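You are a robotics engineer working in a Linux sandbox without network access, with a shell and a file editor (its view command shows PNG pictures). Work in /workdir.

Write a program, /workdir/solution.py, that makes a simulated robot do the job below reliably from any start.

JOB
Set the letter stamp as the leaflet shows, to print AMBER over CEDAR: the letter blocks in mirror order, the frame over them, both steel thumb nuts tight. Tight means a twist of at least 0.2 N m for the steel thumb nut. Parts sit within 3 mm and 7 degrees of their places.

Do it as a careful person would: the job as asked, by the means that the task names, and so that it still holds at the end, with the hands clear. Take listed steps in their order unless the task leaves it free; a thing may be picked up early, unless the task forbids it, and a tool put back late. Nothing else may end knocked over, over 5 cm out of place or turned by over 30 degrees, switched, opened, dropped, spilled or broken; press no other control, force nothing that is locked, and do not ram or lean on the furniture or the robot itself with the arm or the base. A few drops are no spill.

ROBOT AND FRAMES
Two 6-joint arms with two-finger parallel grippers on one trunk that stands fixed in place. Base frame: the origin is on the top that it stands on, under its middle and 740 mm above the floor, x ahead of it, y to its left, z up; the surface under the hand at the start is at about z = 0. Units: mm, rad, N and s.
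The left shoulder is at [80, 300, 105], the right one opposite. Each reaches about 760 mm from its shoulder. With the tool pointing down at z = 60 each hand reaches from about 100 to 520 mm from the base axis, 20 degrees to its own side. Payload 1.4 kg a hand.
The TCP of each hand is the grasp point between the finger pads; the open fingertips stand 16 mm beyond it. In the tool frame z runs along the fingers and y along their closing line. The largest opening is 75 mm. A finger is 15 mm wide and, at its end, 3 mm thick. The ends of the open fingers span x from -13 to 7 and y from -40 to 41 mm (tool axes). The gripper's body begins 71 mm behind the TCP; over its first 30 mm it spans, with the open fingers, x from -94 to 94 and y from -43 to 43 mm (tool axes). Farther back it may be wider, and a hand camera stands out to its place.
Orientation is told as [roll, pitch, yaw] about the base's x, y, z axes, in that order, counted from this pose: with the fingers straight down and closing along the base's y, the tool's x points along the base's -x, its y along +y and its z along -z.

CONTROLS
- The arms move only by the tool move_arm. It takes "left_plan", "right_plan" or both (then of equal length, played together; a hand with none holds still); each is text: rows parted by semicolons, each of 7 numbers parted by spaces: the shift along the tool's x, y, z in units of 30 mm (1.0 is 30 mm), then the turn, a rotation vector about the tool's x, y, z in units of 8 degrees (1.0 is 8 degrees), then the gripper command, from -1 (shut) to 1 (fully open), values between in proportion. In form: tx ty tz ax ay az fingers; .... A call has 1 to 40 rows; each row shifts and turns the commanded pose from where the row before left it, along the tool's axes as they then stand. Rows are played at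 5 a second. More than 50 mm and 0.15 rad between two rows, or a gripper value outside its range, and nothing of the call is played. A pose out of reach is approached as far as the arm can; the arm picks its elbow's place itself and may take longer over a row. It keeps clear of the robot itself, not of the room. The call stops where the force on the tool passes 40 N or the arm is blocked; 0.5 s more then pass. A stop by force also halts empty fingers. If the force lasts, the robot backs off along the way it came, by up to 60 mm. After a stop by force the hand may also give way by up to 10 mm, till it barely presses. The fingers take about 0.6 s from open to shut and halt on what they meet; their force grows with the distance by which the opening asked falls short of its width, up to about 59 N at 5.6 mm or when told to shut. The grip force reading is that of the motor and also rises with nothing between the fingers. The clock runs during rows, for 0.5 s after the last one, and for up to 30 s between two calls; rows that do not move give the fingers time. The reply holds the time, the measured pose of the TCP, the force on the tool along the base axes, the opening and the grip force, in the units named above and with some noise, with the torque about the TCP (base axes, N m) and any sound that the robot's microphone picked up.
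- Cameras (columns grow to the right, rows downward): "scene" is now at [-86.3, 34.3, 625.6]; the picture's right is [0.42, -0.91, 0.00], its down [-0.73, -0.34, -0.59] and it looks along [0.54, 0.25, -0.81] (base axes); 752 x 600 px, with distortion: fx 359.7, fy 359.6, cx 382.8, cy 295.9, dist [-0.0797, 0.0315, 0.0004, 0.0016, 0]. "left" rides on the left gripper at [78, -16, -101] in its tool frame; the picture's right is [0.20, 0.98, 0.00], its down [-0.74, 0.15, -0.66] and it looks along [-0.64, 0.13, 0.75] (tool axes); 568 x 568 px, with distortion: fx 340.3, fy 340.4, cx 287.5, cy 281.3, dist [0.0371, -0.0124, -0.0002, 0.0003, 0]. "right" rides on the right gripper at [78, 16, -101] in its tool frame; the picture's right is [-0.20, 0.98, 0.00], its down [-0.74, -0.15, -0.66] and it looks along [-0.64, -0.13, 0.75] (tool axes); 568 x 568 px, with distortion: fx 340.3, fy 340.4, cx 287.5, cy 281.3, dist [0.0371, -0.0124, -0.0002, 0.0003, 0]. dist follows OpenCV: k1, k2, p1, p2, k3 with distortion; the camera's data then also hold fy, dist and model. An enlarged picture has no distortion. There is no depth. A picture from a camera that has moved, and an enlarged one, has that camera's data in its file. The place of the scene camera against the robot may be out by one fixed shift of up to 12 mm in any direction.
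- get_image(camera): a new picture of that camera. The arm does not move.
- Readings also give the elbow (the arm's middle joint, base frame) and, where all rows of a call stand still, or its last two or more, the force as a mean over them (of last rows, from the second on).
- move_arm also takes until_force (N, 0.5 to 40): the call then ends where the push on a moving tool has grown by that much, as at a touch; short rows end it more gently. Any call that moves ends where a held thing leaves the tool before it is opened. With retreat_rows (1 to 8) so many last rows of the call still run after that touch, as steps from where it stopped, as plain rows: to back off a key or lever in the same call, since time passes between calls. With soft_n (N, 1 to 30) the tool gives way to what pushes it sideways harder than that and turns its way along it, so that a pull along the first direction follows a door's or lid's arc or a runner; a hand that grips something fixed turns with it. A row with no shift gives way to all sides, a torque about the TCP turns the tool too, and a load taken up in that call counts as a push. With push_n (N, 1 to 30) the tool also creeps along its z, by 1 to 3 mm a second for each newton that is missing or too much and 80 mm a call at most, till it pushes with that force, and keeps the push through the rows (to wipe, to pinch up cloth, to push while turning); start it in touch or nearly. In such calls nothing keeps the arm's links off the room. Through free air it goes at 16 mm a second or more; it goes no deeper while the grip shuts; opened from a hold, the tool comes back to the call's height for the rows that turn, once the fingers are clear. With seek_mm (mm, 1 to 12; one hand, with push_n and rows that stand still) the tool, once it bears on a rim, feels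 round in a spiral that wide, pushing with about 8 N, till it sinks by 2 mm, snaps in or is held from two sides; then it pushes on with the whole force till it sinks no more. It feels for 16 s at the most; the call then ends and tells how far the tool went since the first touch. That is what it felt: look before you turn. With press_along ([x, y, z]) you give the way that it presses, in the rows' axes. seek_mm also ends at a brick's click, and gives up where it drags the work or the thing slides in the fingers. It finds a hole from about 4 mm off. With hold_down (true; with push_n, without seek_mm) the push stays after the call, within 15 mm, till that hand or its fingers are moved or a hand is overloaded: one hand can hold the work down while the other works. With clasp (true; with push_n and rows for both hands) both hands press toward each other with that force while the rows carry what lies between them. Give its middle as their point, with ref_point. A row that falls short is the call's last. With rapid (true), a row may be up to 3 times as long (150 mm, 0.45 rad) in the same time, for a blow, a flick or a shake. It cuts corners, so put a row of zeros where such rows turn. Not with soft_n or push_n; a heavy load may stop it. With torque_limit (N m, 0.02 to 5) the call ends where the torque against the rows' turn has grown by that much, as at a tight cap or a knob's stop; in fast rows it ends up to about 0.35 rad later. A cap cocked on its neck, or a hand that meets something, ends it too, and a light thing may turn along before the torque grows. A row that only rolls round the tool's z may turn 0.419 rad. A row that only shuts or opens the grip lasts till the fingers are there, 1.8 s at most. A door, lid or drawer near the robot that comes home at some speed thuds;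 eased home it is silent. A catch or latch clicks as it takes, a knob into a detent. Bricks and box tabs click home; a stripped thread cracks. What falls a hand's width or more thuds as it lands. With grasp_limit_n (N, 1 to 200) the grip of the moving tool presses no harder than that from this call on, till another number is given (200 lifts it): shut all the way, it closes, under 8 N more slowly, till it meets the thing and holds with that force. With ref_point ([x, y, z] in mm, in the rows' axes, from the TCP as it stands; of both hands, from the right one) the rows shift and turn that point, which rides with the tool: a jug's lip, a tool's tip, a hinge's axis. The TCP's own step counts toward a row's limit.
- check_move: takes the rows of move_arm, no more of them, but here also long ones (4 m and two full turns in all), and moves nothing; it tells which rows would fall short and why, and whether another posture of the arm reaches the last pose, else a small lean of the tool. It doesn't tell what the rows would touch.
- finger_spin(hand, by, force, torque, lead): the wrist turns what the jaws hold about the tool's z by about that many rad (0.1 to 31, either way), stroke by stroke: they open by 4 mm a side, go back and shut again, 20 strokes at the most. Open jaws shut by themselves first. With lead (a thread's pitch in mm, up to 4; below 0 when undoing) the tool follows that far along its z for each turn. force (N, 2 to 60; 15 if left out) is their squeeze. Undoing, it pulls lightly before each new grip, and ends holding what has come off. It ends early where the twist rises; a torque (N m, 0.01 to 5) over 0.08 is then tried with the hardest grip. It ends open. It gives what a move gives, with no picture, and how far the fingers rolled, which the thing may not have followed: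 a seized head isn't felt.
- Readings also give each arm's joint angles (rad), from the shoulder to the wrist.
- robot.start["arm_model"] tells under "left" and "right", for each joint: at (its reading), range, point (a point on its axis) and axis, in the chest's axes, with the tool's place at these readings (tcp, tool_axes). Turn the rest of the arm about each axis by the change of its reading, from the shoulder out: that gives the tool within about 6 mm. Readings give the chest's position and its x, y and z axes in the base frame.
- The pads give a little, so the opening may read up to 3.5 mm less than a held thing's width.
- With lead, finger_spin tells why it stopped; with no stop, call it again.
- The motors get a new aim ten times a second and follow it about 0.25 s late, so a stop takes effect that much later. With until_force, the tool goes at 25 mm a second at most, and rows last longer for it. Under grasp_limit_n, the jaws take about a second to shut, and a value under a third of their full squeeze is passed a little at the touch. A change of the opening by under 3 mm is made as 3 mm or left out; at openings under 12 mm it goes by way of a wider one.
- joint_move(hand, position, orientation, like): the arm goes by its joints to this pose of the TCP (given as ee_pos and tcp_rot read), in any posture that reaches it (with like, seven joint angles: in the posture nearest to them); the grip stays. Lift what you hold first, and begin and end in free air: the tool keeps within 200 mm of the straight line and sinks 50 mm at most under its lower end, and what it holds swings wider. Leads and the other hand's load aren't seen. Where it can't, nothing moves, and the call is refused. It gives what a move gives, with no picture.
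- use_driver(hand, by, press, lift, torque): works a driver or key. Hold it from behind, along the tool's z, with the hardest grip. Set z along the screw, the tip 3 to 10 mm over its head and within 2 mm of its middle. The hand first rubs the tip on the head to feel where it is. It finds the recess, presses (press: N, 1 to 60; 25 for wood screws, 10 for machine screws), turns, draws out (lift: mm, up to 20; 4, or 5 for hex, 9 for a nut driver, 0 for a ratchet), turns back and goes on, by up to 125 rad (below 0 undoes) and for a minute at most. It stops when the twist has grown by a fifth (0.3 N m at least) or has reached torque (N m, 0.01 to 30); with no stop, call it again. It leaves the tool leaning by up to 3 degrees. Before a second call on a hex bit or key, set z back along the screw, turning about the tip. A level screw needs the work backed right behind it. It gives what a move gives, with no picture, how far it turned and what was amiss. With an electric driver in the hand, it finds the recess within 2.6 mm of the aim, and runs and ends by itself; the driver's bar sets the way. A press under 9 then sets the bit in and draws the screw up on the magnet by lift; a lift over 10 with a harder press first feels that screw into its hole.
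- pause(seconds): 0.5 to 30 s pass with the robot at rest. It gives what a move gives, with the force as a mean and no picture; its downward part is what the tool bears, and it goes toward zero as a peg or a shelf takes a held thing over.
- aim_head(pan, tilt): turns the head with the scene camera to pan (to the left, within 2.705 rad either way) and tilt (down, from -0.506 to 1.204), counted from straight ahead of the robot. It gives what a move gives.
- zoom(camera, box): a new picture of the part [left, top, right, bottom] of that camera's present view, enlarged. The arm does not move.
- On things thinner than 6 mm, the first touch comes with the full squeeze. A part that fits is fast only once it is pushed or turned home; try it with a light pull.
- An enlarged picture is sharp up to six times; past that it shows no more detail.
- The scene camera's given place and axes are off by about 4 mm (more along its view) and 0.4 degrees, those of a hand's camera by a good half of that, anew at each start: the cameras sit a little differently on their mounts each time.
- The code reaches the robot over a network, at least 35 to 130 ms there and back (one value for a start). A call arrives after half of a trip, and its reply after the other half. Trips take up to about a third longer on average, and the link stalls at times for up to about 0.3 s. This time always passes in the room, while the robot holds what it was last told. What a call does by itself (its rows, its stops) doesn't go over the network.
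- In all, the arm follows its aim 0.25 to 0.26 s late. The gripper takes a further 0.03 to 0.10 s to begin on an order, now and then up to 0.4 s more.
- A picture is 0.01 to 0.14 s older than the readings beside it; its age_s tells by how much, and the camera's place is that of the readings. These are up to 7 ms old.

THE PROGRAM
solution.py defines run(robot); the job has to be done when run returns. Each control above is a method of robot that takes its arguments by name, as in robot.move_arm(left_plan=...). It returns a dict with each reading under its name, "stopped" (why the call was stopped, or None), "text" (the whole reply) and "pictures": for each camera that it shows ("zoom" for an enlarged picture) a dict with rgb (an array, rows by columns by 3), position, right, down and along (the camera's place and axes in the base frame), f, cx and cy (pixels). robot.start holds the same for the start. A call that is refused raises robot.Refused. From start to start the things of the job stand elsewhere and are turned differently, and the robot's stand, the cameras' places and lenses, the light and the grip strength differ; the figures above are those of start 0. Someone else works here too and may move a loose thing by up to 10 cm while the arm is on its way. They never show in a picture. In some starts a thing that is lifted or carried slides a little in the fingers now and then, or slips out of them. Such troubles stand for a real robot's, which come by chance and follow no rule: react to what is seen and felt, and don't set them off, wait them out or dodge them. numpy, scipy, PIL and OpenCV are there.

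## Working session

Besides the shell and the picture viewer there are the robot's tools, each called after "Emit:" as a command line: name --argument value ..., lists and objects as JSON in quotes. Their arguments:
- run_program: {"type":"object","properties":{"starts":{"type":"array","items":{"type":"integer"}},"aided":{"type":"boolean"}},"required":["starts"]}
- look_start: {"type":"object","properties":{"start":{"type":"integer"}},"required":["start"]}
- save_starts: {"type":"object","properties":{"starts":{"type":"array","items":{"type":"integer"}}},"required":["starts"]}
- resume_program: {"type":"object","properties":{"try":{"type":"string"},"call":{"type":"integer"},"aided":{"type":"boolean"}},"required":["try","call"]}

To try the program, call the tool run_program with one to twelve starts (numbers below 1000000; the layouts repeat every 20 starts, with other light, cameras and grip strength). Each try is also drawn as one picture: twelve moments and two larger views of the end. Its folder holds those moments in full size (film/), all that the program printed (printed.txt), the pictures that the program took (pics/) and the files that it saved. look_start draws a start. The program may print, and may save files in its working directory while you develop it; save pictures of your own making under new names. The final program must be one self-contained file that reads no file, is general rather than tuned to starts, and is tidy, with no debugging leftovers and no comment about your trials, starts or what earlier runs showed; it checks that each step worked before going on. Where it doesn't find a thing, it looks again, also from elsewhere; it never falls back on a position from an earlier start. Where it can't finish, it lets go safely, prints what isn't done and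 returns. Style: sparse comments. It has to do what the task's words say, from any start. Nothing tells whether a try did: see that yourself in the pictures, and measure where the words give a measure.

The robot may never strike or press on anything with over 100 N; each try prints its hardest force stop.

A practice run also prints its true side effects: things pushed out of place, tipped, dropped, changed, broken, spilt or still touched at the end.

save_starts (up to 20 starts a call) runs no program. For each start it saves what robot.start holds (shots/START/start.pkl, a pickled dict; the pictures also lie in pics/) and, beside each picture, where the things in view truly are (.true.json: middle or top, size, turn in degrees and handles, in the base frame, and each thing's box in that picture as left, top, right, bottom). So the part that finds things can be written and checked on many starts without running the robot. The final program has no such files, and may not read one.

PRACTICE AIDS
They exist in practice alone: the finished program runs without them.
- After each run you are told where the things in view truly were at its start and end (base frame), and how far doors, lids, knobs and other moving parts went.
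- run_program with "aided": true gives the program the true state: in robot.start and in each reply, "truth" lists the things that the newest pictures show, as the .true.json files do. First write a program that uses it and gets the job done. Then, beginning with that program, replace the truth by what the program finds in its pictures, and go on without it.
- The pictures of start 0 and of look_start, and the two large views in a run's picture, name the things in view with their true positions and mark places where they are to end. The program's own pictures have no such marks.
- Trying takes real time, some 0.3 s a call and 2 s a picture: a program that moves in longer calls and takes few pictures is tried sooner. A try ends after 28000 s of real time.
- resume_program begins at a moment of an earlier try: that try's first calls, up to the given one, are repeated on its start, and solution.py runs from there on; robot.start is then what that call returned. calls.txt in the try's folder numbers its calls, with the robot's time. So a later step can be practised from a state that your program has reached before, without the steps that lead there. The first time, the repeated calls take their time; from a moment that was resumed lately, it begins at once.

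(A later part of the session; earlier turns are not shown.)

```bash
cd /workdir && cat src/a_geom.py src/b_vision.py
```

```text
"""Sets a letter stamp to print AMBER over CEDAR: letter blocks, locking frame, two thumb nuts."""
import cmath
import collections
import itertools
import math

import cv2
import numpy as np
from scipy.spatial.transform import Rotation

rad, deg = math.radians, math.degrees
UP = np.array([0., 0., 1.])
TOOL_DOWN = np.diag([-1., 1., -1.])


# ---------------------------------------------------------------- poses

def pose(p=(0, 0, 0), R=None):
    T = np.eye(4)
    T[:3, 3] = p
    if R is not None:
        T[:3, :3] = R
    return T


def turn(v):
    return cv2.Rodrigues(np.asarray(v, float))[0]


def turn_vector(R):
    return Rotation.from_matrix(R[:3, :3]).as_rotvec()


def flat(x, y, z, yaw):
    return pose((x, y, z), turn((0, 0, yaw)))


def hand_down(x, y, z, yaw):
    return pose((x, y, z), turn((0, 0, yaw)) @ TOOL_DOWN)


def inv(T):
    return pose(-T[:3, :3].T @ T[:3, 3], T[:3, :3].T)


def apply(T, P):
    return np.asarray(P, float) @ T[:3, :3].T + T[:3, 3]


def shifted(T, d):
    return pose(T[:3, 3] + d, T[:3, :3])


def nudged(T, d):
    """T shifted by d[:3] and turned about its own origin by d[3:], in the outer axes."""
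    return pose(T[:3, 3] + d[:3], turn(d[3:]) @ T[:3, :3])


def gap(A, B):
    """The nudge that takes B to A."""
    return np.r_[A[:3, 3] - B[:3, 3], turn_vector(A[:3, :3] @ B[:3, :3].T)]


def yaw_of(T):
    return math.atan2(T[1, 0], T[0, 0])


def hand_yaw(T):
    return math.atan2(-T[0, 1], T[1, 1])


def tilt_of(T):
    return math.acos(min(1., max(-1., T[2, 2])))


def wrap(a, period=2 * math.pi):
    return (a + period / 2) % period - period / 2


def norm(v):
    return float(np.linalg.norm(v))


def steps(half, step):
    n = int(half / step + .5)
    return np.arange(-n, n + 1) * step


class Chain:
    """Kinematics of one arm."""

    def __init__(self, model, chest):
        self.used = [i for i, a in enumerate(model['axis']) if norm(a) > .5]
        self.zero = np.array(model['at'])[self.used]
        self.range = np.array(model['range'])[self.used]
        self.point = apply(chest, np.array(model['point'])[self.used])
        self.axis = np.array(model['axis'])[self.used] @ chest[:3, :3].T
        self.axis /= np.linalg.norm(self.axis, axis=1, keepdims=True)
        axes = Rotation.from_matrix(np.array(model['tool_axes']).T).as_matrix()
        self.tool = chest @ pose(model['tcp'], axes)
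        self.across = np.cross(self.axis[5], self.axis[4])
        self.wrist = apply(inv(self.tool), self.point[5] + self.axis[5] * ((self.point[4] - self.point[5]) @ self.axis[5]))

    def forward(self, q):
        """The tool's pose and its Jacobian."""
        T, points, axes = np.eye(4), [], []
        for angle, p, a in zip(q - self.zero, self.point, self.axis):
            points.append(apply(T, p))
            axes.append(T[:3, :3] @ a)
            R = turn(a * angle)
            T = T @ pose(p - R @ p, R)
        T = T @ self.tool
        axes = np.array(axes)
        return T, np.vstack([np.cross(axes, T[:3, 3] - np.array(points)).T, axes.T])

    def solve(self, T):
        """Joint angles for a pose, elbow up, and how far the tightest joint is from its limit (below 0: too far)."""
        pitch_axis, yaw_axis, roll_axis = self.axis[[1, 4, 5]]
        ahead = np.array([pitch_axis[1], -pitch_axis[0], 0])
        wrist = apply(T, self.wrist) - self.point[0]
        bearing = wrap(math.atan2(wrist[1], wrist[0]) - math.atan2(ahead[1], ahead[0]))
        R = turn(-bearing * UP) @ T[:3, :3] @ self.tool[:3, :3].T
        yaw = math.asin(np.clip(pitch_axis @ roll_axis, -1, 1)) - math.asin(np.clip(pitch_axis @ R @ roll_axis, -1, 1))
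        yawed = turn(yaw_axis * yaw)

        def planar(v):
            return complex(v @ ahead, -v[2])

        pitch = cmath.phase(planar(R @ roll_axis) / planar(yawed @ roll_axis))
        roll = (turn(pitch_axis * pitch) @ yawed).T @ R @ yaw_axis
        roll = math.atan2(roll @ self.across, roll @ yaw_axis)
        upper, fore = planar(self.point[2] - self.point[1]), planar(self.point[3] - self.point[2])
        reach = (complex(math.hypot(wrist[0], wrist[1]), -wrist[2]) - planar(self.point[1] - self.point[0])
                 - planar(apply(self.tool, self.wrist) - self.point[3]) * cmath.exp(1j * pitch))
        bend = (abs(reach) ** 2 - abs(upper) ** 2 - abs(fore) ** 2) / (2 * abs(upper) * abs(fore))
        elbow = math.acos(np.clip(bend, -1, 1)) - cmath.phase(fore / upper)
        shoulder = cmath.phase(reach / (upper + fore * cmath.exp(1j * elbow)))
        q = self.zero + (bearing * self.axis[0, 2], shoulder, elbow, pitch - shoulder - elbow, yaw, roll)
        return q, float(min(np.minimum(q - self.range[:, 0], self.range[:, 1] - q).min(), 3 * (.97 - abs(bend))))


# ---------------------------------------------------------------- pictures and edge fitting

class View:
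    """One picture with its camera."""

    def __init__(self, pic, blur=.7):
        axes = np.array([pic['right'], pic['down'], pic['along']], float).T
        self.T = self.given = pose(pic['position'], Rotation.from_matrix(axes).as_matrix())
        self.f = np.array([pic['f'], pic.get('fy', pic['f'])])
        self.c = np.array([pic['cx'], pic['cy']])
        self.dist = np.array(pic['dist'], float) if pic.get('dist') is not None else np.zeros(5)
        self.rgb = cv2.GaussianBlur(np.asarray(pic['rgb'], np.float32)[..., :3], (0, 0), blur)
        self.tone = np.log(self.rgb + 25)
        self.grey = self.tone.mean(2)
        self.h, self.w = self.rgb.shape[:2]
        self.free = np.ones((self.h, self.w), np.uint8)
        self.maps, self.lens = {}, 'wide'

    def colour(self, name):
        """A map from -1 to 1 of how much each pixel looks like brass, wood or red paint."""
        if name not in self.maps:
            tone = np.log(self.rgb + 8)
            a, b = tone[..., 0] - tone[..., 1] - .05, tone[..., 1] - tone[..., 2] - .09
            margins = {'brass': (b - .45, .6 * b - a), 'red': (a - .3, a - b - .25),
                       'wood': (a - .17, b - .1, a - .55 * b, 2.2 * b - a)}[name]
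            self.maps[name] = np.clip(np.min(margins, 0) / .06, -1, 1)
        return self.maps[name]

    def local(self, P):
        return (np.asarray(P, float) - self.T[:3, 3]) @ self.T[:3, :3]

    def pixels(self, C):
        z = np.maximum(C[..., 2], 1.)
        x, y = np.clip(C[..., 0] / z, -1.8, 1.8), np.clip(C[..., 1] / z, -1.8, 1.8)
        k1, k2, p1, p2, _ = self.dist
        r2 = x * x + y * y
        s = 1 + (k1 + k2 * np.minimum(r2, 2.)) * np.minimum(r2, 2.)
        return np.stack([x * s + 2 * p1 * x * y + p2 * (r2 + 2 * x * x),
                         y * s + p1 * (r2 + 2 * y * y) + 2 * p2 * x * y], -1) * self.f + self.c

    def project(self, P):
        return self.pixels(self.local(P))

    def on_level(self, uv, z):
        """Where the rays through pixels meet the level z."""
        K = np.array([[self.f[0], 0, self.c[0]], [0, self.f[1], self.c[1]], [0, 0, 1]])
        xy = cv2.undistortPoints(np.asarray(uv, float).reshape(-1, 1, 2), K, self.dist)[:, 0]
        d = np.c_[xy, np.ones(len(xy))] @ self.T[:3, :3].T
        return self.T[:3, 3] + d * ((z - self.T[2, 3]) / np.minimum(d[:, 2], -1e-3))[:, None]

    def sample(self, image, uv):
        uv = np.asarray(uv, np.float32)
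        grid = uv.reshape(-1, 2)
        n = len(grid)
        grid = np.resize(grid, (n // 512 + 1, 512, 2))
        out = cv2.remap(image, grid, None, cv2.INTER_LINEAR, borderMode=cv2.BORDER_REPLICATE)
        return out.reshape((-1,) + image.shape[2:])[:n].reshape(uv.shape[:-1] + image.shape[2:])

    def shows(self, uv, margin=2):
        u, v = np.rint(uv[..., 0]).astype(int), np.rint(uv[..., 1]).astype(int)
        inside = (u >= margin) & (u < self.w - margin) & (v >= margin) & (v < self.h - margin)
        return inside & (self.free[np.clip(v, 0, self.h - 1), np.clip(u, 0, self.w - 1)] > 0)

    def plan(self, middle, half, scale):
        """The level of a point, half mm around it, as seen from straight above with scale pixels to the mm."""
        n, height = int(half * scale), 1e5
        X, Y = np.meshgrid(np.arange(-n, n + 1) / scale, np.arange(n, -n - 1, -1) / scale)
        uv = self.project(middle + np.stack([X, Y, 0 * X], -1))
        plan = View(dict(rgb=self.sample(self.rgb, uv), position=middle + height * UP, f=scale * height, cx=n, cy=n,
                         right=(1, 0, 0), down=(0, -1, 0), along=-UP), blur=.3)
        plan.free = self.shows(uv).astype(np.uint8)
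        return plan

    def cover(self, P, grow=2):
        """Leaves out the part of the picture that the hull of the points P fills."""
        hull = cv2.convexHull(np.rint(self.project(P)).astype(np.int32))
        cv2.fillConvexPoly(self.free, hull, 0)
        cv2.polylines(self.free, [hull], True, 0, max(1, int(2 * grow)))


def box_corners(lo, hi):
    return np.array([[x, y, z] for x in (lo[0], hi[0]) for y in (lo[1], hi[1]) for z in (lo[2], hi[2])], float)


def loop(points):
    return [(points[i - 1], points[i]) for i in range(len(points))]


def rectangle(x, y, half_x, half_y, z):
    return loop([(x - half_x, y - half_y, z), (x + half_x, y - half_y, z),
                 (x + half_x, y + half_y, z), (x - half_x, y + half_y, z)])


def circle(x, y, r, z, n=16):
    r *= 1 / math.cos(math.pi / n)
    return loop([(x + r * math.cos(a), y + r * math.sin(a), z) for a in np.arange(n) * 2 * math.pi / n])


def uprights(half_x, half_y, z0, z1):
    return [((x, y, z0), (x, y, z1)) for x in (-half_x, half_x) for y in (-half_y, half_y)]


def grid(xs, ys, z, sign):
    return [(x, y, z, sign) for x in xs for y in ys]


class Shape:
    """A part as straight edges, upright cylinders (x, y, r, z0, z1), boxes that hide things, and spots
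    (x, y, z, sign) that do or don't have the colour of what it stands on."""

    def __init__(self, edges=(), boxes=(), posts=(), spots=(), frames=None):
        self.edges = np.array(edges, float).reshape(-1, 2, 3)
        self.boxes = np.array(boxes, float).reshape(-1, 2, 3)
        self.posts = np.array(posts, float).reshape(-1, 5)
        self.spots = np.array(spots, float).reshape(-1, 4)
        self.frames = np.array([np.eye(4)] * len(self.boxes) if frames is None else frames).reshape(-1, 4, 4)
        self.rough, self.top = self, self.edges[..., 2].max(initial=0)

    @staticmethod
    def joined(members):
        edges, boxes, posts, spots, frames = [], [], [], [], []
        for shape, T in ((shape.rough, T) for shape, T in members):
            edges += list(apply(T, shape.edges))
            boxes += list(shape.boxes)
            frames += list(shape.frames @ inv(T))
            spots += [(*apply(T, s[:3]), s[3]) for s in shape.spots]
            for x, y, r, z0, z1 in shape.posts:
                a, b = apply(T, [(x, y, z0), (x, y, z1)])
                if b[2] - a[2] > .9 * (z1 - z0):
                    posts.append((a[0], a[1], r, a[2], b[2]))
        return Shape(edges, boxes, posts, spots, frames)

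    def hides(self, P, eye):
        """Which of the points P are hidden from the eye."""
        both = np.vstack([P, eye]) @ self.frames[:, :3, :3].transpose(0, 2, 1) + self.frames[:, None, :3, 3]
        P, d = both[:, :-1], both[:, -1:] - both[:, :-1]
        d = np.where(np.abs(d) < 1e-9, 1e-9, d)
        a, b = (self.boxes[:, :1] + .05 - P) / d, (self.boxes[:, 1:] - .05 - P) / d
        near, far = np.minimum(a, b).max(2), np.maximum(a, b).min(2)
        return ((far > np.maximum(near, 0)) & (near < 1)).any(0)

    def distance(self, P):
        """How near the points P come to the boxes."""
        P = P @ self.frames[:, :3, :3].transpose(0, 2, 1) + self.frames[:, None, :3, 3]
        return np.linalg.norm(P - np.clip(P, self.boxes[:, :1], self.boxes[:, 1:]), axis=2).min(initial=99)

    def outline(self, eye):
        edges = [self.edges]
        for x, y, r, z0, z1 in self.posts:
            toward = math.atan2(eye[1] - y, eye[0] - x)
            spread = math.acos(min(1., r / max(r, math.hypot(eye[0] - x, eye[1] - y))))
            arc = [(x + r * math.cos(a), y + r * math.sin(a)) for a in toward + np.linspace(-spread, spread, 9)]
            edges.append([((*p, z0), (*p, z1)) for p in (arc[0], arc[-1])])
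            edges.append([((*a, z0), (*b, z0)) for a, b in zip(arc, arc[1:])])
        return np.concatenate(edges)

    def visible(self, P, view, T, others):
        W, eye = apply(T, P), view.T[:3, 3]
        keep = view.shows(view.project(W), 4) & (view.local(W)[:, 2] > 20)
        keep[keep] = ~self.hides(P[keep], apply(inv(T), eye))
        if others is not None:
            keep[keep] = ~others.hides(W[keep], eye)
        return keep

    def marks(self, view, T, others=None, spacing=12):
        """Short visible pieces of the edges: their middles and half-lengths, in the part's axes."""
        edges = self.outline(apply(inv(T), view.T[:3, 3]))
        ends = view.project(apply(T, edges))
        length = np.linalg.norm(ends[:, 1] - ends[:, 0], axis=1)
        count = np.clip(np.rint(length / spacing), 1, 60).astype(int) * (length > 3)
        which = np.repeat(np.arange(len(edges)), count)
        step = (edges[which, 1] - edges[which, 0]) / count[which, None]
        rank = np.arange(len(which)) - np.repeat(np.cumsum(count) - count, count)
        P = edges[which, 0] + step * (rank + .5)[:, None]
        keep = self.visible(P, view, T, others)
        return P[keep], step[keep] * .4

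    def seen_spots(self, view, T, others=None):
        spots = self.spots[self.visible(self.spots[:, :3], view, T, others)]
        return view.project(apply(T, spots[:, :3])), spots[:, 3]

    def match(self, view, T, colour, others=None):
        """The share of the spots that have the colour expected."""
        uv, sign = self.seen_spots(view, T, others)
        return float((sign * view.sample(view.colour(colour), uv)).mean() + 1) / 2 if len(uv) else 0.


def edge_profiles(view, W, half, reach):
    """Edge strength across each piece, and how its place across changes with a shift of the piece."""
    uv = view.project(W)
    along = view.project(W + half) - uv
    across = along[:, ::-1] * [1, -1] / np.maximum(np.linalg.norm(along, axis=1, keepdims=True), 1e-6)
    step = .5 if reach <= 8 else 1.
    offsets = np.arange(-reach - step, reach + step + .01, step)
    grid = (uv[:, None, None] + across[:, None, None] * offsets[None, :, None, None]
            + along[:, None, None] * np.linspace(-1, 1, 5)[None, None, :, None])
    line = view.sample(view.tone, grid).mean(2)
    strength = np.linalg.norm(line[:, 2:] - line[:, :-2], axis=2) / (2 * step)
    strength *= view.shows(grid[:, 1:-1, 2])
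    slope = np.stack([((view.project(W + e) - uv) * across).sum(1) for e in np.eye(3) * .1], 1) * 10
    return offsets[1:-1], strength, slope


def edge_peaks(offsets, strength):
    """The few strongest edges on each profile: places and weights."""
    a, b, c = strength[:, :-2], strength[:, 1:-1], strength[:, 2:]
    height = np.where((b > a) & (b >= c) & (a > 0) & (c > 0), b, 0)
    place = offsets[1:-1] + (offsets[1] - offsets[0]) * .5 * (a - c) / np.minimum(a - 2 * b + c, -1e-9)
    best = np.argsort(-height, axis=1)[:, :6]
    height, place = np.take_along_axis(height, best, 1), np.take_along_axis(place, best, 1)
    weight = height ** 2 / (height ** 2 + .03 ** 2) * np.sqrt(height / (height[:, :1] + 1e-9))
    return np.where(height > 0, place, 0), weight


class Fit:
    def __init__(self, T, support, count, information):
        self.T, self.support, self.count, self.information = T, support, count, information


def doubt(spread, T=np.eye(4)):
    """The covariance of a nudge, from its spread along and about the axes of T (mm and rad)."""
    axes = np.kron(np.eye(2), T[:3, :3])
    return axes @ np.diag(np.square(spread)) @ axes.T


def fit_edges(shape, T, views, covariance, reach, others=None, prior=None, spacing=12):
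    """Moves a part from the pose T till its edges lie on those in the pictures, searching reach mm wide."""
    prior = T if prior is None else prior
    stiffness = np.linalg.inv(covariance)
    support, count, H = 0., 0, np.zeros((6, 6))
    for width in (reach, reach * .55, reach * .3, reach * .15, 0):
        rows, places, weights, widths = [], [], [], []
        for view in views:
            P, half = shape.marks(view, T, others, spacing)
            if len(P) < 3:
                continue
            W = apply(T, P)
            pixels = max(3., min(60., width * view.f[0] / np.median(view.local(W)[:, 2])))
            offsets, strength, slope = edge_profiles(view, W, half @ T[:3, :3].T, math.ceil(pixels) + 1)
            place, weight = edge_peaks(offsets, strength)
            rows.append(np.c_[slope, np.cross(W - T[:3, 3], slope)])
            places.append(place)
            weights.append(weight)
            widths.append(np.full(len(P), pixels))
        if not rows:
            return Fit(T, 0., 0, H)
        J, place, weight, widths = (np.concatenate(a) for a in (rows, places, weights, widths))
        start, d = gap(T, prior), np.zeros(6)
        for scale in (.55, .5, .45, .4, .35, .3, .3, .3):
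            sigma = widths * scale
            miss = place - (J @ d)[:, None]
            vote = weight * np.exp(-.5 * (miss / sigma[:, None]) ** 2)
            total = vote.sum(1)
            trust = total / (total + .15) / sigma ** 2 / 4
            H = (J * trust[:, None]).T @ J
            pull = J.T @ (trust * (vote * miss).sum(1) / (total + 1e-9))
            d += np.linalg.solve(H + stiffness, pull - stiffness @ (start + d))
        T = nudged(T, d)
        support, count = float(np.minimum(vote.max(1) * 2, 1).mean()), len(J)
    return Fit(T, support, count, H)


def edge_maps(view, slack):
    """For eight directions: how much of an edge lies within some pixels, above the local average."""
    if slack not in view.maps:
        tone = cv2.GaussianBlur(view.tone, (0, 0), .8)
        gx, gy = (cv2.Sobel(tone, cv2.CV_32F, *o, scale=1 / 8) for o in ((1, 0), (0, 1)))
        xx, xy, yy = (gx * gx).sum(2), (gx * gy).sum(2), (gy * gy).sum(2)
        clear = cv2.erode(view.free, np.ones((3, 3), np.uint8))
        disc = cv2.getStructuringElement(cv2.MORPH_ELLIPSE, (2 * slack + 1,) * 2)
        view.maps[slack] = []
        for a in np.arange(8) * math.pi / 8:
            c, s = math.cos(a), math.sin(a)
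            power = xx * c * c + 2 * xy * c * s + yy * s * s
            edge = power / (power + .025 ** 2) * (power / (xx + yy + 1e-12)) ** 4 * clear
            edge = cv2.blur(cv2.dilate(edge, disc), (slack + 1, slack + 1))
            view.maps[slack].append((edge - .7 * cv2.blur(edge, (41, 41))) * view.free)
    return view.maps[slack]


def search_edges(shape, T, view, span, yaws=(0,), lifts=(0,), others=None, colour=None, slack=3, keep=4, each=2):
    """The likeliest poses of a part within span mm of T with their scores, best first."""
    maps, found = list(edge_maps(view, slack)), []
    if colour:
        maps.append(cv2.blur(view.colour(colour), (5, 5)) * view.free)
    n = max(2, int(min(220, span * view.f[0] / max(50., view.local(T[:3, 3])[2]))))
    maps = [cv2.copyMakeBorder(m, n, n, n, n, cv2.BORDER_CONSTANT, value=0) for m in maps]
    for yaw in yaws:
        for lift in lifts:
            U = nudged(T, np.array([0, 0, lift, 0, 0, yaw]))
            P, half = shape.marks(view, U, others, 9)
            if len(P) < 8:
                continue
            uv = view.project(apply(U, P))
            along = view.project(apply(U, P + half)) - uv
            kind = np.rint(np.arctan2(along[:, 0], -along[:, 1]) / (math.pi / 8)).astype(int) % 8
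            terms = [(maps[k], p, 1 / len(P)) for p, k in zip(uv, kind)]
            if colour:
                spots, signs = shape.seen_spots(view, U, others)
                terms += [(maps[8], p, .4 * sign / len(signs)) for p, sign in zip(spots, signs)]
            score = np.zeros((2 * n + 1, 2 * n + 1), np.float32)
            for image, p, weight in terms:
                u, v = np.rint(p).astype(int)
                score = cv2.scaleAdd(image[v:v + 2 * n + 1, u:u + 2 * n + 1], weight, score)
            middle, eye = uv.mean(0), view.T[:3, 3]
            for _ in range(each):
                _, best, _, (u, v) = cv2.minMaxLoc(score)
                cv2.circle(score, (u, v), 4 * slack, -1e3, -1)
                a, b = (np.r_[(m - view.c) / view.f, 1] for m in (middle, middle + (u - n, v - n)))
                R = turn(view.T[:3, :3] @ np.cross(a, b) / norm(a) / norm(b))
                found.append((best, pose(eye + R @ (U[:3, 3] - eye), R @ U[:3, :3])))
    return sorted(found, key=lambda f: -f[0])[:keep]
```

```bash
cd /workdir && cat src/c_parts.py src/d_hand.py
```

```text
# ---------------------------------------------------------------- the parts (origins: middle of the underside)

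ROWS = (('AMBER', 17.03), ('CEDAR', -17.03))
PITCH, RIM, POCKET_DEPTH, STUD_X, STUD_TOP = 15.63, 21., 9., 64., 40.
HOLDER_HALF, TRAY_HALF, TRAY_FLOOR, RAILS = (82., 36.), (159.7, 88.75), 6.2, 18.2
LETTER_TOP, GLYPH_TOP = 24.1, 26.4
FRAME_TOP, FRAME_HALF = 5.5, (78.05, 29.65)
NUT_RADIUS, NUT_BOSS, NUT_TOP, NUT_LEAD = 12.2, 4., 15.2, 6.7
TIP = 14.8


# Outlines of the raised letters as they print, in tenths of a millimetre.
GLYPHS = {
    'A': '-13,62 -52,-62 -30,-62 -20,-30 20,-30 30,-62 52,-62 13,62 | 0,40 14,-10 -14,-10',
    'B': '-52,62 -52,-62 14,-62 39,-54 52,-30 47,-10 28,3 42,15 45,36 33,57 8,62'
         '| -26,42 10,42 20,35 20,21 8,13 -26,13 | -26,-7 14,-7 27,-17 27,-34 12,-42 -26,-42',
    'C': '3,62 -21,57 -40,43 -52,12 -50,-22 -37,-47 -18,-59 6,-62 30,-56 44,-44 52,-28 33,-19 21,-37 3,-42 '
         '-16,-35 -28,-13 -28,14 -17,35 2,42 21,37 31,23 50,28 41,48 25,59',
    'D': '-52,62 -52,-62 0,-62 28,-54 46,-34 52,0 46,34 28,54 0,62'
         '| -27,42 -2,42 18,33 28,12 28,-12 18,-33 -2,-42 -27,-42',
    'E': '48,62 -52,62 -52,-62 52,-62 52,-42 -25,-42 -25,-9 43,-9 43,11 -25,11 -25,42 48,42',
    'K': '-52,62 -52,-62 -29,-62 -29,-17 -15,-5 26,-62 52,-62 2,9 48,62 23,62 -29,6 -29,62',
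    'L': '-52,62 -52,-62 52,-62 52,-42 -23,-42 -23,62',
    'M': '-52,62 -52,-62 -33,-62 -33,38 -7,-62 7,-62 33,38 33,-62 52,-62 52,62 24,62 0,-27 -24,62',
    'P': '-52,62 -52,-62 -25,-62 -25,-18 12,-18 36,-12 50,7 51,33 37,55 10,62 | -25,42 8,42 22,35 25,22 21,9 8,2 -25,2',
    'R': '-52,62 -52,-62 -28,-62 -28,-15 -1,-15 26,-62 52,-62 22,-10 40,2 47,25 42,47 27,59 5,62'
         '| -28,42 6,42 19,37 23,24 19,11 6,5 -28,5',
    'T': '52,62 -52,62 -52,42 -13,42 -13,-62 13,-62 13,42 52,42',
}


class Letter(Shape):
    """A letter block: a foot, a narrower body and on it the black letter in mirror image."""

    FACE = np.array([(x, y, LETTER_TOP) for x in np.arange(-6, 6.1, .6) for y in np.arange(-6.9, 7, .6)])

    def __init__(self, outlines):
        half = [(9.9, .35), (9.95, 8.4), (7.4, 8.5), (7.4, LETTER_TOP - .2)]
        profile = half + [(-y, z) for y, z in half[::-1]]
        edges = [((-6.45, y, z), (6.45, y, z)) for y, z in profile]
        for x in (-6.45, 6.45):
            edges += loop([(x, y, z) for y, z in profile])
        boxes = [((-6.45, -9.9, .35), (6.45, 9.9, 8.4)), ((-6.45, -7.4, .35), (6.45, 7.4, LETTER_TOP - .2))]
        spots = grid((-6.5, 6.5), (0,), 12, -1) + grid((0,), (-10, 10), 4, -1) + grid((0,), (0,), GLYPH_TOP, -1)
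        super().__init__(edges, boxes, spots=spots)
        self.top = GLYPH_TOP
        self.rough = Shape(edges, boxes + [((-5.2, -6.2, 9), (5.2, 6.2, GLYPH_TOP))], spots=spots)
        rings = [np.array([p.split(',') for p in ring.split()], int) * (-1, 1) for ring in outlines.split('|')]
        self.mask = cv2.fillPoly(np.zeros((160, 160), np.uint8), [(ring + 80).astype(np.int32) for ring in rings], 1)
        self.core = cv2.erode(self.mask, np.ones((5, 5), np.uint8))
        self.walls = np.concatenate([loop(ring / 10) for ring in rings])

    def inked(self, P, eye, mask=None):
        """Whether the lines of sight through the points P cross the raised letter."""
        slope = (eye - P)[:, :2] / np.maximum(eye[2] - P[:, 2:], 1e-3)
        levels = np.linspace(LETTER_TOP, GLYPH_TOP, 5) - P[:, 2:]
        cells = np.clip(np.rint((P[:, None, :2] + slope[:, None] * levels[..., None]) * 10) + 80, 0, 159).astype(int)
        return (self.mask if mask is None else mask)[cells[..., 1], cells[..., 0]].any(1)

    def hides(self, P, eye):
        return super().hides(P, eye) | self.inked(P, eye, self.core)

    def outline(self, eye):
        along = self.walls[:, 1] - self.walls[:, 0]
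        facing = ((eye[:2] - self.walls[:, 0]) * along[:, ::-1] * (-1, 1)).sum(1) > 0
        z = np.where(facing, LETTER_TOP, GLYPH_TOP)[:, None, None] * np.ones((2, 1))
        return np.concatenate([self.edges, np.concatenate([self.walls, z], 2)])

    def likeness(self, view, T):
        """How well the top looks like this letter, up to 1."""
        P = self.FACE[view.shows(view.project(apply(T, self.FACE)), 4)]
        if len(P) < 100:
            return 0.
        grey = view.sample(view.grey, view.project(apply(T, P)))
        light = np.clip(grey - np.percentile(grey, 20), 0, .45)
        return float(-standard(light) @ standard(self.inked(P, apply(inv(T), view.T[:3, 3])) * 1.))


def standard(values):
    values = values - values.mean()
    return values / (norm(values) + 1e-6)


def letter_guesses(view, middle, half, scale=1.5):
    """Places round a point at the level of their tops where letters may stand, each with its likeliest names and poses."""
    plan, n = view.plan(middle, half + 12, scale), int(12 * scale)
    X, Y = np.meshgrid(np.arange(-n, n + 1) / scale, np.arange(n, -n - 1, -1) / scale)
    kinds, scores, grey = [], [], plan.grey - plan.grey.mean()
    for yaw in np.radians(np.arange(0, 360, 15)):
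        U = flat(*middle[:2], middle[2] - GLYPH_TOP, yaw)
        P, eye = np.stack([X, Y, 0 * X + GLYPH_TOP], -1).reshape(-1, 3) @ U[:3, :3], apply(inv(U), view.T[:3, 3])
        body = Shape(boxes=[((-6.2, -7.2, LETTER_TOP - 5), (6.2, 7.2, LETTER_TOP))]).hides(2 * P - eye, eye)
        area = body.reshape(X.shape).astype(np.float32)
        mean, square, free = (cv2.filter2D(a, -1, area / area.sum()) for a in (grey, grey ** 2, plan.free * np.float32(1)))
        weight = (free > .9) / np.sqrt((abs(square - mean ** 2) + .1 ** 2) * area.sum())
        for name, letter in LETTERS.items():
            kernel = area.copy()
            kernel[area > 0] = -standard(letter.inked(P[body], eye) * 1.)
            kinds.append((name, yaw))
            scores.append((cv2.filter2D(grey, -1, kernel) * weight).astype(np.float16))
    scores = np.array(scores)
    best, places = scores.max(0).astype(np.float32), []
    while best.max() > .5 and len(places) < 30:
        v, u = np.unravel_index(best.argmax(), best.shape)
        cv2.circle(best, (int(u), int(v)), int(11 * scale), 0., -1)
        v, u = max(0, v - 2), max(0, u - 2)
        near, guesses = scores[:, v:v + 5, u:u + 5], {}
        for k in np.argsort(-near.max((1, 2)))[:12]:
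            dv, du = np.unravel_index(near[k].argmax(), near[k].shape)
            x, y, z = plan.on_level((u + du, v + dv), middle[2])[0]
            guesses.setdefault((kinds[k][0], round(kinds[k][1] / 1.6 + .4)), flat(x, y, z - GLYPH_TOP, kinds[k][1]))
        places.append([(name, T) for (name, _), T in guesses.items()][:4])
    return places


def outline_guesses(shape, view, middle, half, yaws, count):
    """The likeliest poses of a part with a flat top round a point at the level of that top."""
    lid = Shape(shape.edges[(shape.edges[..., 2] == shape.top).all(1)])
    plan = view.plan(middle, half + abs(lid.edges).max(), 1.5)
    found = search_edges(lid, pose(middle - shape.top * UP), plan, half, yaws, slack=2, keep=count, each=count)
    return [flat(*T[:3, 3], yaw_of(T)) for _, T in found]


def holder_shape():
    edges = rectangle(0, 0, 82, 36, RIM) + rectangle(0, 0, 82, 36, 5) + uprights(82, 36, 5, RIM)
    for _, y in ROWS:
        for i in range(5):
            edges += rectangle((i - 2) * PITCH, y, 7, 10.5, RIM)
    for x in (-STUD_X, STUD_X):
        edges += circle(x, 0, 3, STUD_TOP, 8)
    spots = (grid(np.linspace(-77, 77, 10), (-32, 32), RIM, 1) + grid((-77, -47, 47, 77), (-18, 0, 18), RIM, 1)
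             + grid(np.linspace(-77, 77, 6), (-43, 43), RIM, -1) + grid((-89, 89), np.linspace(-30, 30, 6), RIM, -1))
    return Shape(edges, [((-82, -36, 5), (82, 36, RIM))], [(x, 0, 3, RIM, STUD_TOP) for x in (-STUD_X, STUD_X)], spots)


def frame_shape():
    (x, y), z = FRAME_HALF, FRAME_TOP
    edges = rectangle(0, 0, x, y, z) + rectangle(0, 0, x, y, 0)
    for s in (-1, 1):
        edges += rectangle(0, s * 17.05, 38.7, 8.2, z) + circle(s * STUD_X, 0, 3.3, z, 10)
    boxes = [((-x, -y, 0), (-38.7, y, z)), ((38.7, -y, 0), (x, y, z)), ((-x, -8.85, 0), (x, 8.85, z)),
             ((-x, -y, 0), (x, -25.25, z)), ((-x, 25.25, 0), (x, y, z))]
    spots = grid((-72, -48, 48, 72), (-22, 22), z, -1) + grid((-45, -15, 15, 45), (0,), z, -1)
    return Shape(edges, boxes, spots=spots)


def nut_shape():
    edges = circle(0, 0, NUT_RADIUS, NUT_TOP, 16) + circle(0, 0, 3, NUT_TOP, 8)
    boxes = [((-a, -b, NUT_BOSS), (a, b, NUT_TOP)) for a, b in ((8.4, 8.4), (11, 4.5), (4.5, 11))]
    return Shape(edges, boxes, [(0, 0, NUT_RADIUS, NUT_BOSS, NUT_TOP)], grid((-6, 6), (-6, 6), NUT_TOP, -1))


def tray_shape():
    x, y = TRAY_HALF
    spots = (grid(np.linspace(-150, 150, 15), (-80, -33, 14, 80), TRAY_FLOOR, 1)
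             + grid(np.linspace(-150, 150, 11), (-y - 12, y + 12), 10, -1)
             + grid((-x - 12, x + 12), np.linspace(-80, 80, 7), 10, -1))
    return Shape(rectangle(0, 0, x, y, 11) + rectangle(0, 0, x, y, 1.4), [((-x, -y, 1.4), (x, y, 6))], spots=spots)


def finger_shape(opening):
    """The outlines of the open fingers as their own camera sees them."""
    back = np.array([(7.3, 2.2, TIP - 1), (7.9, 6.8, -14), (8.85, 16.6, -40)])
    pad = np.array([(7, 0, TIP), (-5.7, 0, TIP), (-34.2, 0, -25)])
    lines = [(line + (0, opening / 2, 0)) * (1, s, 1) for line in (back, pad) for s in (-1, 1)]
    return Shape([edge for line in lines for edge in zip(line, line[1:])])


def finger_hulls(opening):
    sections = [[(x, y + opening / 2, z) for x in xs for y in (0, thick)] for xs, thick, z in
                (((-5.7, 7.3), 2.5, TIP), ((-26.5, 7.9), 6.8, -14), ((-56, 11), 25, -55))]
    hulls = [np.array(a + b) * (1, s, 1) for a, b in zip(sections, sections[1:]) for s in (-1, 1)]
    return hulls + [box_corners((-70, -62, -95), (18, 62, -56))]


LETTERS = {name: Letter(outlines) for name, outlines in GLYPHS.items()}
HOLDER, FRAME, NUT, TRAY = holder_shape(), frame_shape(), nut_shape(), tray_shape()
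SHAPES = dict(LETTERS, frame=FRAME, nut=NUT)
SEATS = ([(name, flat((i - 2) * PITCH, y, RIM - POCKET_DEPTH, 0)) for word, y in ROWS for i, name in enumerate(word[::-1])]
         + [('frame', flat(0, 0, RIM, 0))] + [('nut', flat(x, 0, RIM + FRAME_TOP, 0)) for x in (-STUD_X, STUD_X)])


# ---------------------------------------------------------------- what is believed, the cameras and the hands

class Trouble(Exception):
    """A step didn't work."""


class Belief:
    """One Kalman filter over the errors of arms and cameras and the places of tray and holder."""

    def __init__(self):
        self.x, self.P = np.zeros(0), np.zeros((0, 0))

    def add(self, spread):
        block = slice(len(self.x), len(self.x) + len(spread))
        self.x = np.r_[self.x, np.zeros(len(spread))]
        self.P = np.pad(self.P, (0, len(spread)))
        self.loosen(block, spread)
        return block

    def loosen(self, block, spread, keep=1.):
        self.x[block] *= keep
        self.P[block] *= keep
        self.P[:, block] *= keep
        self.P[block, block] += np.diag(np.square(spread))

    def learn(self, C, S, moved, information):
        """Takes in a fit that moved a pose whose error is C x, with the covariance S before the fit."""
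        gain = self.P @ C.T @ np.linalg.inv(S)
        self.x += gain @ moved
        self.P -= gain @ (S - np.linalg.inv(np.linalg.inv(S) + information)) @ gain.T


class Head:
    """The scene camera."""

    def __init__(self, robot, belief):
        self.robot, self.belief = robot, belief
        self.block = belief.add([8, 8, 8] + [rad(.5)] * 3)
        self.wide = None

    @property
    def T(self):
        return nudged(self.wide.given, self.belief.x[self.block])

    def basis(self):
        return np.eye(6)

    def place(self, view):
        view.T = nudged(view.given, self.belief.x[self.block])
        return view

    def aim(self, pan, tilt):
        self.robot.aim_head(pan=pan, tilt=tilt)
        self.robot.pause(seconds=.5)
        self.belief.loosen(self.block, [1, 1, 1] + [rad(.1)] * 3)
        return self.picture()

    def picture(self):
        self.wide = View(self.robot.get_image(camera='scene')['pictures']['scene'])
        return self.place(self.wide)

    def zoom(self, points, margin):
        """An enlarged picture of some points and margin mm around them."""
        wide = self.place(self.wide)
        uv = wide.project(points)
        middle = (uv.min(0) + uv.max(0)) / 2
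        half = np.ptp(uv, axis=0) / 2 + margin * wide.f / wide.local(points)[:, 2].mean()
        half = np.array([1.25, 1.]) * min(280., max(half[0] / 1.25, half[1], 40.))
        middle = np.clip(middle, half, (wide.w, wide.h) - half)
        box = [int(v) for v in (*(middle - half), *(middle + half))]
        return self.place(View(self.robot.zoom(camera='scene', box=box)['pictures']['zoom']))


class Hand:
    """One arm with its gripper and camera. Poses called M are as the arm reads them, those called T are true."""

    PLAY = np.array([1., 1., .8, rad(.3), rad(.3), rad(.3)])

    def __init__(self, robot, belief, side):
        start = robot.start
        self.robot, self.belief, self.side = robot, belief, side
        self.chain = Chain(start['arm_model'][side], pose(start['chest position'], np.array(start['chest axes']).T))
        self.block = belief.add(np.r_[[rad(2.2)] * 6, [rad(.7)] * 4, [1.] * 3, self.PLAY])
        self.play = slice(self.block.stop - 6, self.block.stop)
        self.note(start)
        self.aim, self.opening = self.M, 75.
        self.lenses, self.mount = {}, np.eye(4)

    def note(self, reply):
        self.reply = reply
        turned = Rotation.from_euler('xyz', reply[self.side + '_tcp_rot']).as_matrix()
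        self.M = pose(reply[self.side + '_ee_pos'], turned @ TOOL_DOWN)
        self.width = reply[self.side + '_width']

    def basis(self, M=None):
        """How the true pose depends on joint offsets, sag under the hand's weight, the arm's foot and play."""
        M = self.M if M is None else M
        J = self.chain.forward(self.chain.solve(M)[0])[1]
        lever = J[2] + np.cross(J[3:].T, M[:3, :3] @ (-25, 0, -120))[:, 2]
        return np.c_[J, J[:, 1:5] * lever[1:5] / (300, 300, 100, 100), np.eye(6)[:, :3], np.eye(6)]

    def true(self, M):
        return nudged(M, self.basis(M) @ self.belief.x[self.block])

    @property
    def T(self):
        return self.true(self.M)

    def command(self, T):
        """The pose to ask for so that the hand truly gets to T."""
        M = T
        for _ in range(2):
            M = nudged(M, gap(T, self.true(M)))
        return M

    # pictures

    def place(self, view):
        view.T = self.T @ self.mount @ self.lenses[view.lens]
        return view

    def picture(self, lens='wide'):
        if lens == 'wide':
            view = View(self.robot.get_image(camera=self.side)['pictures'][self.side])
        else:
            view = View(self.robot.zoom(camera=self.side, box=CLOSE_UP)['pictures']['zoom'])
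        view.lens = lens
        self.M = view.given @ inv(self.lenses.setdefault(lens, inv(self.M) @ view.given))
        view.T = self.mount @ self.lenses[lens]
        for hull in finger_hulls(self.width):
            view.cover(hull, .55 * view.f[0] / 140)
        return self.place(view)

    def find_fingers(self):
        """Sets the camera's place on the gripper by where it sees the open fingers."""
        view = View(self.robot.get_image(camera=self.side)['pictures'][self.side])
        view.T = self.lenses.setdefault('wide', inv(self.M) @ view.given)
        shape, covariance = finger_shape(self.width), doubt([2.5] * 3 + [rad(.2)] * 3)
        guesses = [pose(U[:3, 3]) for _, U in search_edges(shape, np.eye(4), view, 9, keep=2)] + [np.eye(4)]
        fit = max((fit_edges(shape, U, [view], covariance, 5, prior=np.eye(4), spacing=7) for U in guesses),
                  key=lambda f: f.support)
        if fit.support > .75:
            self.mount = inv(fit.T)
        return fit.support > .75

    # moves

    def run(self, poses, openings=None, rest=0, **options):
        """Plays one row for each pose. Returns why it stopped early, if it did."""
        poses = list(poses) or [self.aim]
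        openings = [self.opening] * len(poses) if openings is None else list(openings)
        steps = [(M, opening) for start, end, opening in zip([self.aim] + poses, poses, openings)
                 for M in self.line(end, 45, start)] + [(poses[-1], openings[-1])] * rest
        before, stopped = self.M, None
        for first in range(0, len(steps), 40):
            rows = []
            for M, self.opening in steps[first:first + 40]:
                step, self.aim = inv(self.aim) @ M, M
                rows.append((*step[:3, 3] / 30, *turn_vector(step) / rad(8), self.opening / 37.5 - 1))
            plan = ';'.join(' '.join('%.5f' % v for v in row) for row in rows)
            self.note(self.robot.move_arm(**{self.side + '_plan': plan}, **options))
            stopped = self.reply['stopped'] or ('out of reach' if 'out of reach' in self.reply['text'] else None)
            if stopped or options:
                self.aim = self.M
            if stopped:
                break
        self.moved(before)
        return stopped

    def moved(self, before):
        d = gap(self.M, before)
        keep = math.exp(-(norm(d[:3]) + 100 * norm(d[3:]) + 8) / 150)
        self.belief.loosen(self.play, self.PLAY * math.sqrt(1 - keep ** 2), keep)

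    def line(self, M, step=12., start=None, least=1):
        """Poses along the straight way to M."""
        start = self.aim if start is None else start
        d = gap(M, start)
        n = max(least, math.ceil(max(norm(d[:3]) / step, norm(d[3:]) / min(.145, step / 100))))
        return [nudged(start, d * (i + 1) / n) for i in range(n)]

    def reachable(self, M):
        """M, leant outward as far as the arm needs."""
        axis = np.cross(np.r_[M[:2, 3] - self.chain.point[0, :2], 0], UP)
        for lean in np.radians(np.arange(0, 62, 2.)):
            leant = nudged(M, np.r_[0, 0, 0, axis / norm(axis) * lean])
            if self.chain.solve(leant)[1] > .015:
                return leant
        return M

    def polar(self, M):
        """A pose as bearing, distance and height from the arm's foot, then lean and roll from that bearing."""
        d = M[:2, 3] - self.chain.point[0, :2]
        bearing = math.atan2(d[1], d[0])
        R = turn(-bearing * UP) @ M[:3, :3]
        lean = np.cross(-UP, R[:, 2])
        lean *= math.atan2(norm(lean), -R[2, 2]) / max(norm(lean), 1e-9)
        return np.array([bearing, norm(d), M[2, 3], lean[0], lean[1], hand_yaw(turn(-lean) @ R)])

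    def unpolar(self, bearing, distance, z, lean_x, lean_y, roll):
        local = pose((distance, 0, z), turn((lean_x, lean_y, 0)) @ turn(roll * UP) @ TOOL_DOWN)
        return flat(*self.chain.point[0, :2], 0, bearing) @ local

    def way(self, M, height):
        """Poses up to a height, round the arm's foot and down to M."""
        a, b = self.polar(self.aim), self.polar(M)
        top = (0, 0, 1, 0, 0, 0)
        corners = [a, a + np.multiply(top, max(0, height - a[2])), b + np.multiply(top, max(0, height - b[2])), b]
        poses = [self.aim]
        for (p, q), step in zip(zip(corners, corners[1:]), (14, 28, 18)):
            n = math.ceil(norm((q - p) * (p[1], 1, 1, 250, 250, 220)) / step * 1.3)
            for t in np.arange(1, n + 1) / max(n, 1):
                eased = t - .3 * math.sin(2 * math.pi * t) / (2 * math.pi)
                poses += self.line(self.reachable(self.unpolar(*(p + (q - p) * eased))), 40, poses[-1])
        return poses[1:]

    def wind_up(self, M, start, rise):
        """Poses that come down on M with the slack of the gears always taken up the same way."""
        above = shifted(M, rise * UP)
        q = self.chain.solve(above)[0]
        wound = nudged(above, self.chain.forward(q)[1] @ np.radians(WIND_UP))
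        return (self.line(wound, 10, start, 2) + [wound] + self.line(above, 10, wound, 3) + [above]
                + self.line(M, 6, above))

    def come_to(self, M, rise, height=None):
        """Comes down on M from rise mm above it; with a height, from afar and at that height."""
        poses = self.line(shifted(self.aim, rise * UP), 10) if height is None else self.way(shifted(M, rise * UP), height)
        self.check(self.run(poses + self.wind_up(M, (poses or [self.aim])[-1], rise), rest=2))

    def slide(self, d, step=6., rest=0):
        self.check(self.run(self.line(shifted(self.aim, d), step), rest=rest))

    def check(self, stopped):
        if stopped:
            raise Trouble('the %s hand stopped: %s' % (self.side, stopped))

    def set_opening(self, opening, step=75.):
        start = self.width if self.opening < self.width else self.opening
        n = max(1, math.ceil(abs(opening - start) / step))
        openings = np.linspace(start, opening, n + 1)[1:]
        self.run([self.aim] * n, openings, rest=1)

    def grip(self, width):
        """Shuts the fingers gently on something of about that width; tells whether they hold it."""
        openings = list(np.arange(self.opening - 3.1, width - 7, -3.1)) + [0.]
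        self.run([self.aim] * len(openings), openings, rest=1)
        return self.holds(width)

    def holds(self, width):
        return width - 4.2 < self.width < width + 1.2


CLOSE_UP = [137, 80, 437, 380]
WIND_UP = (1., 0, 0, 0, 2.1, 2.5)
```

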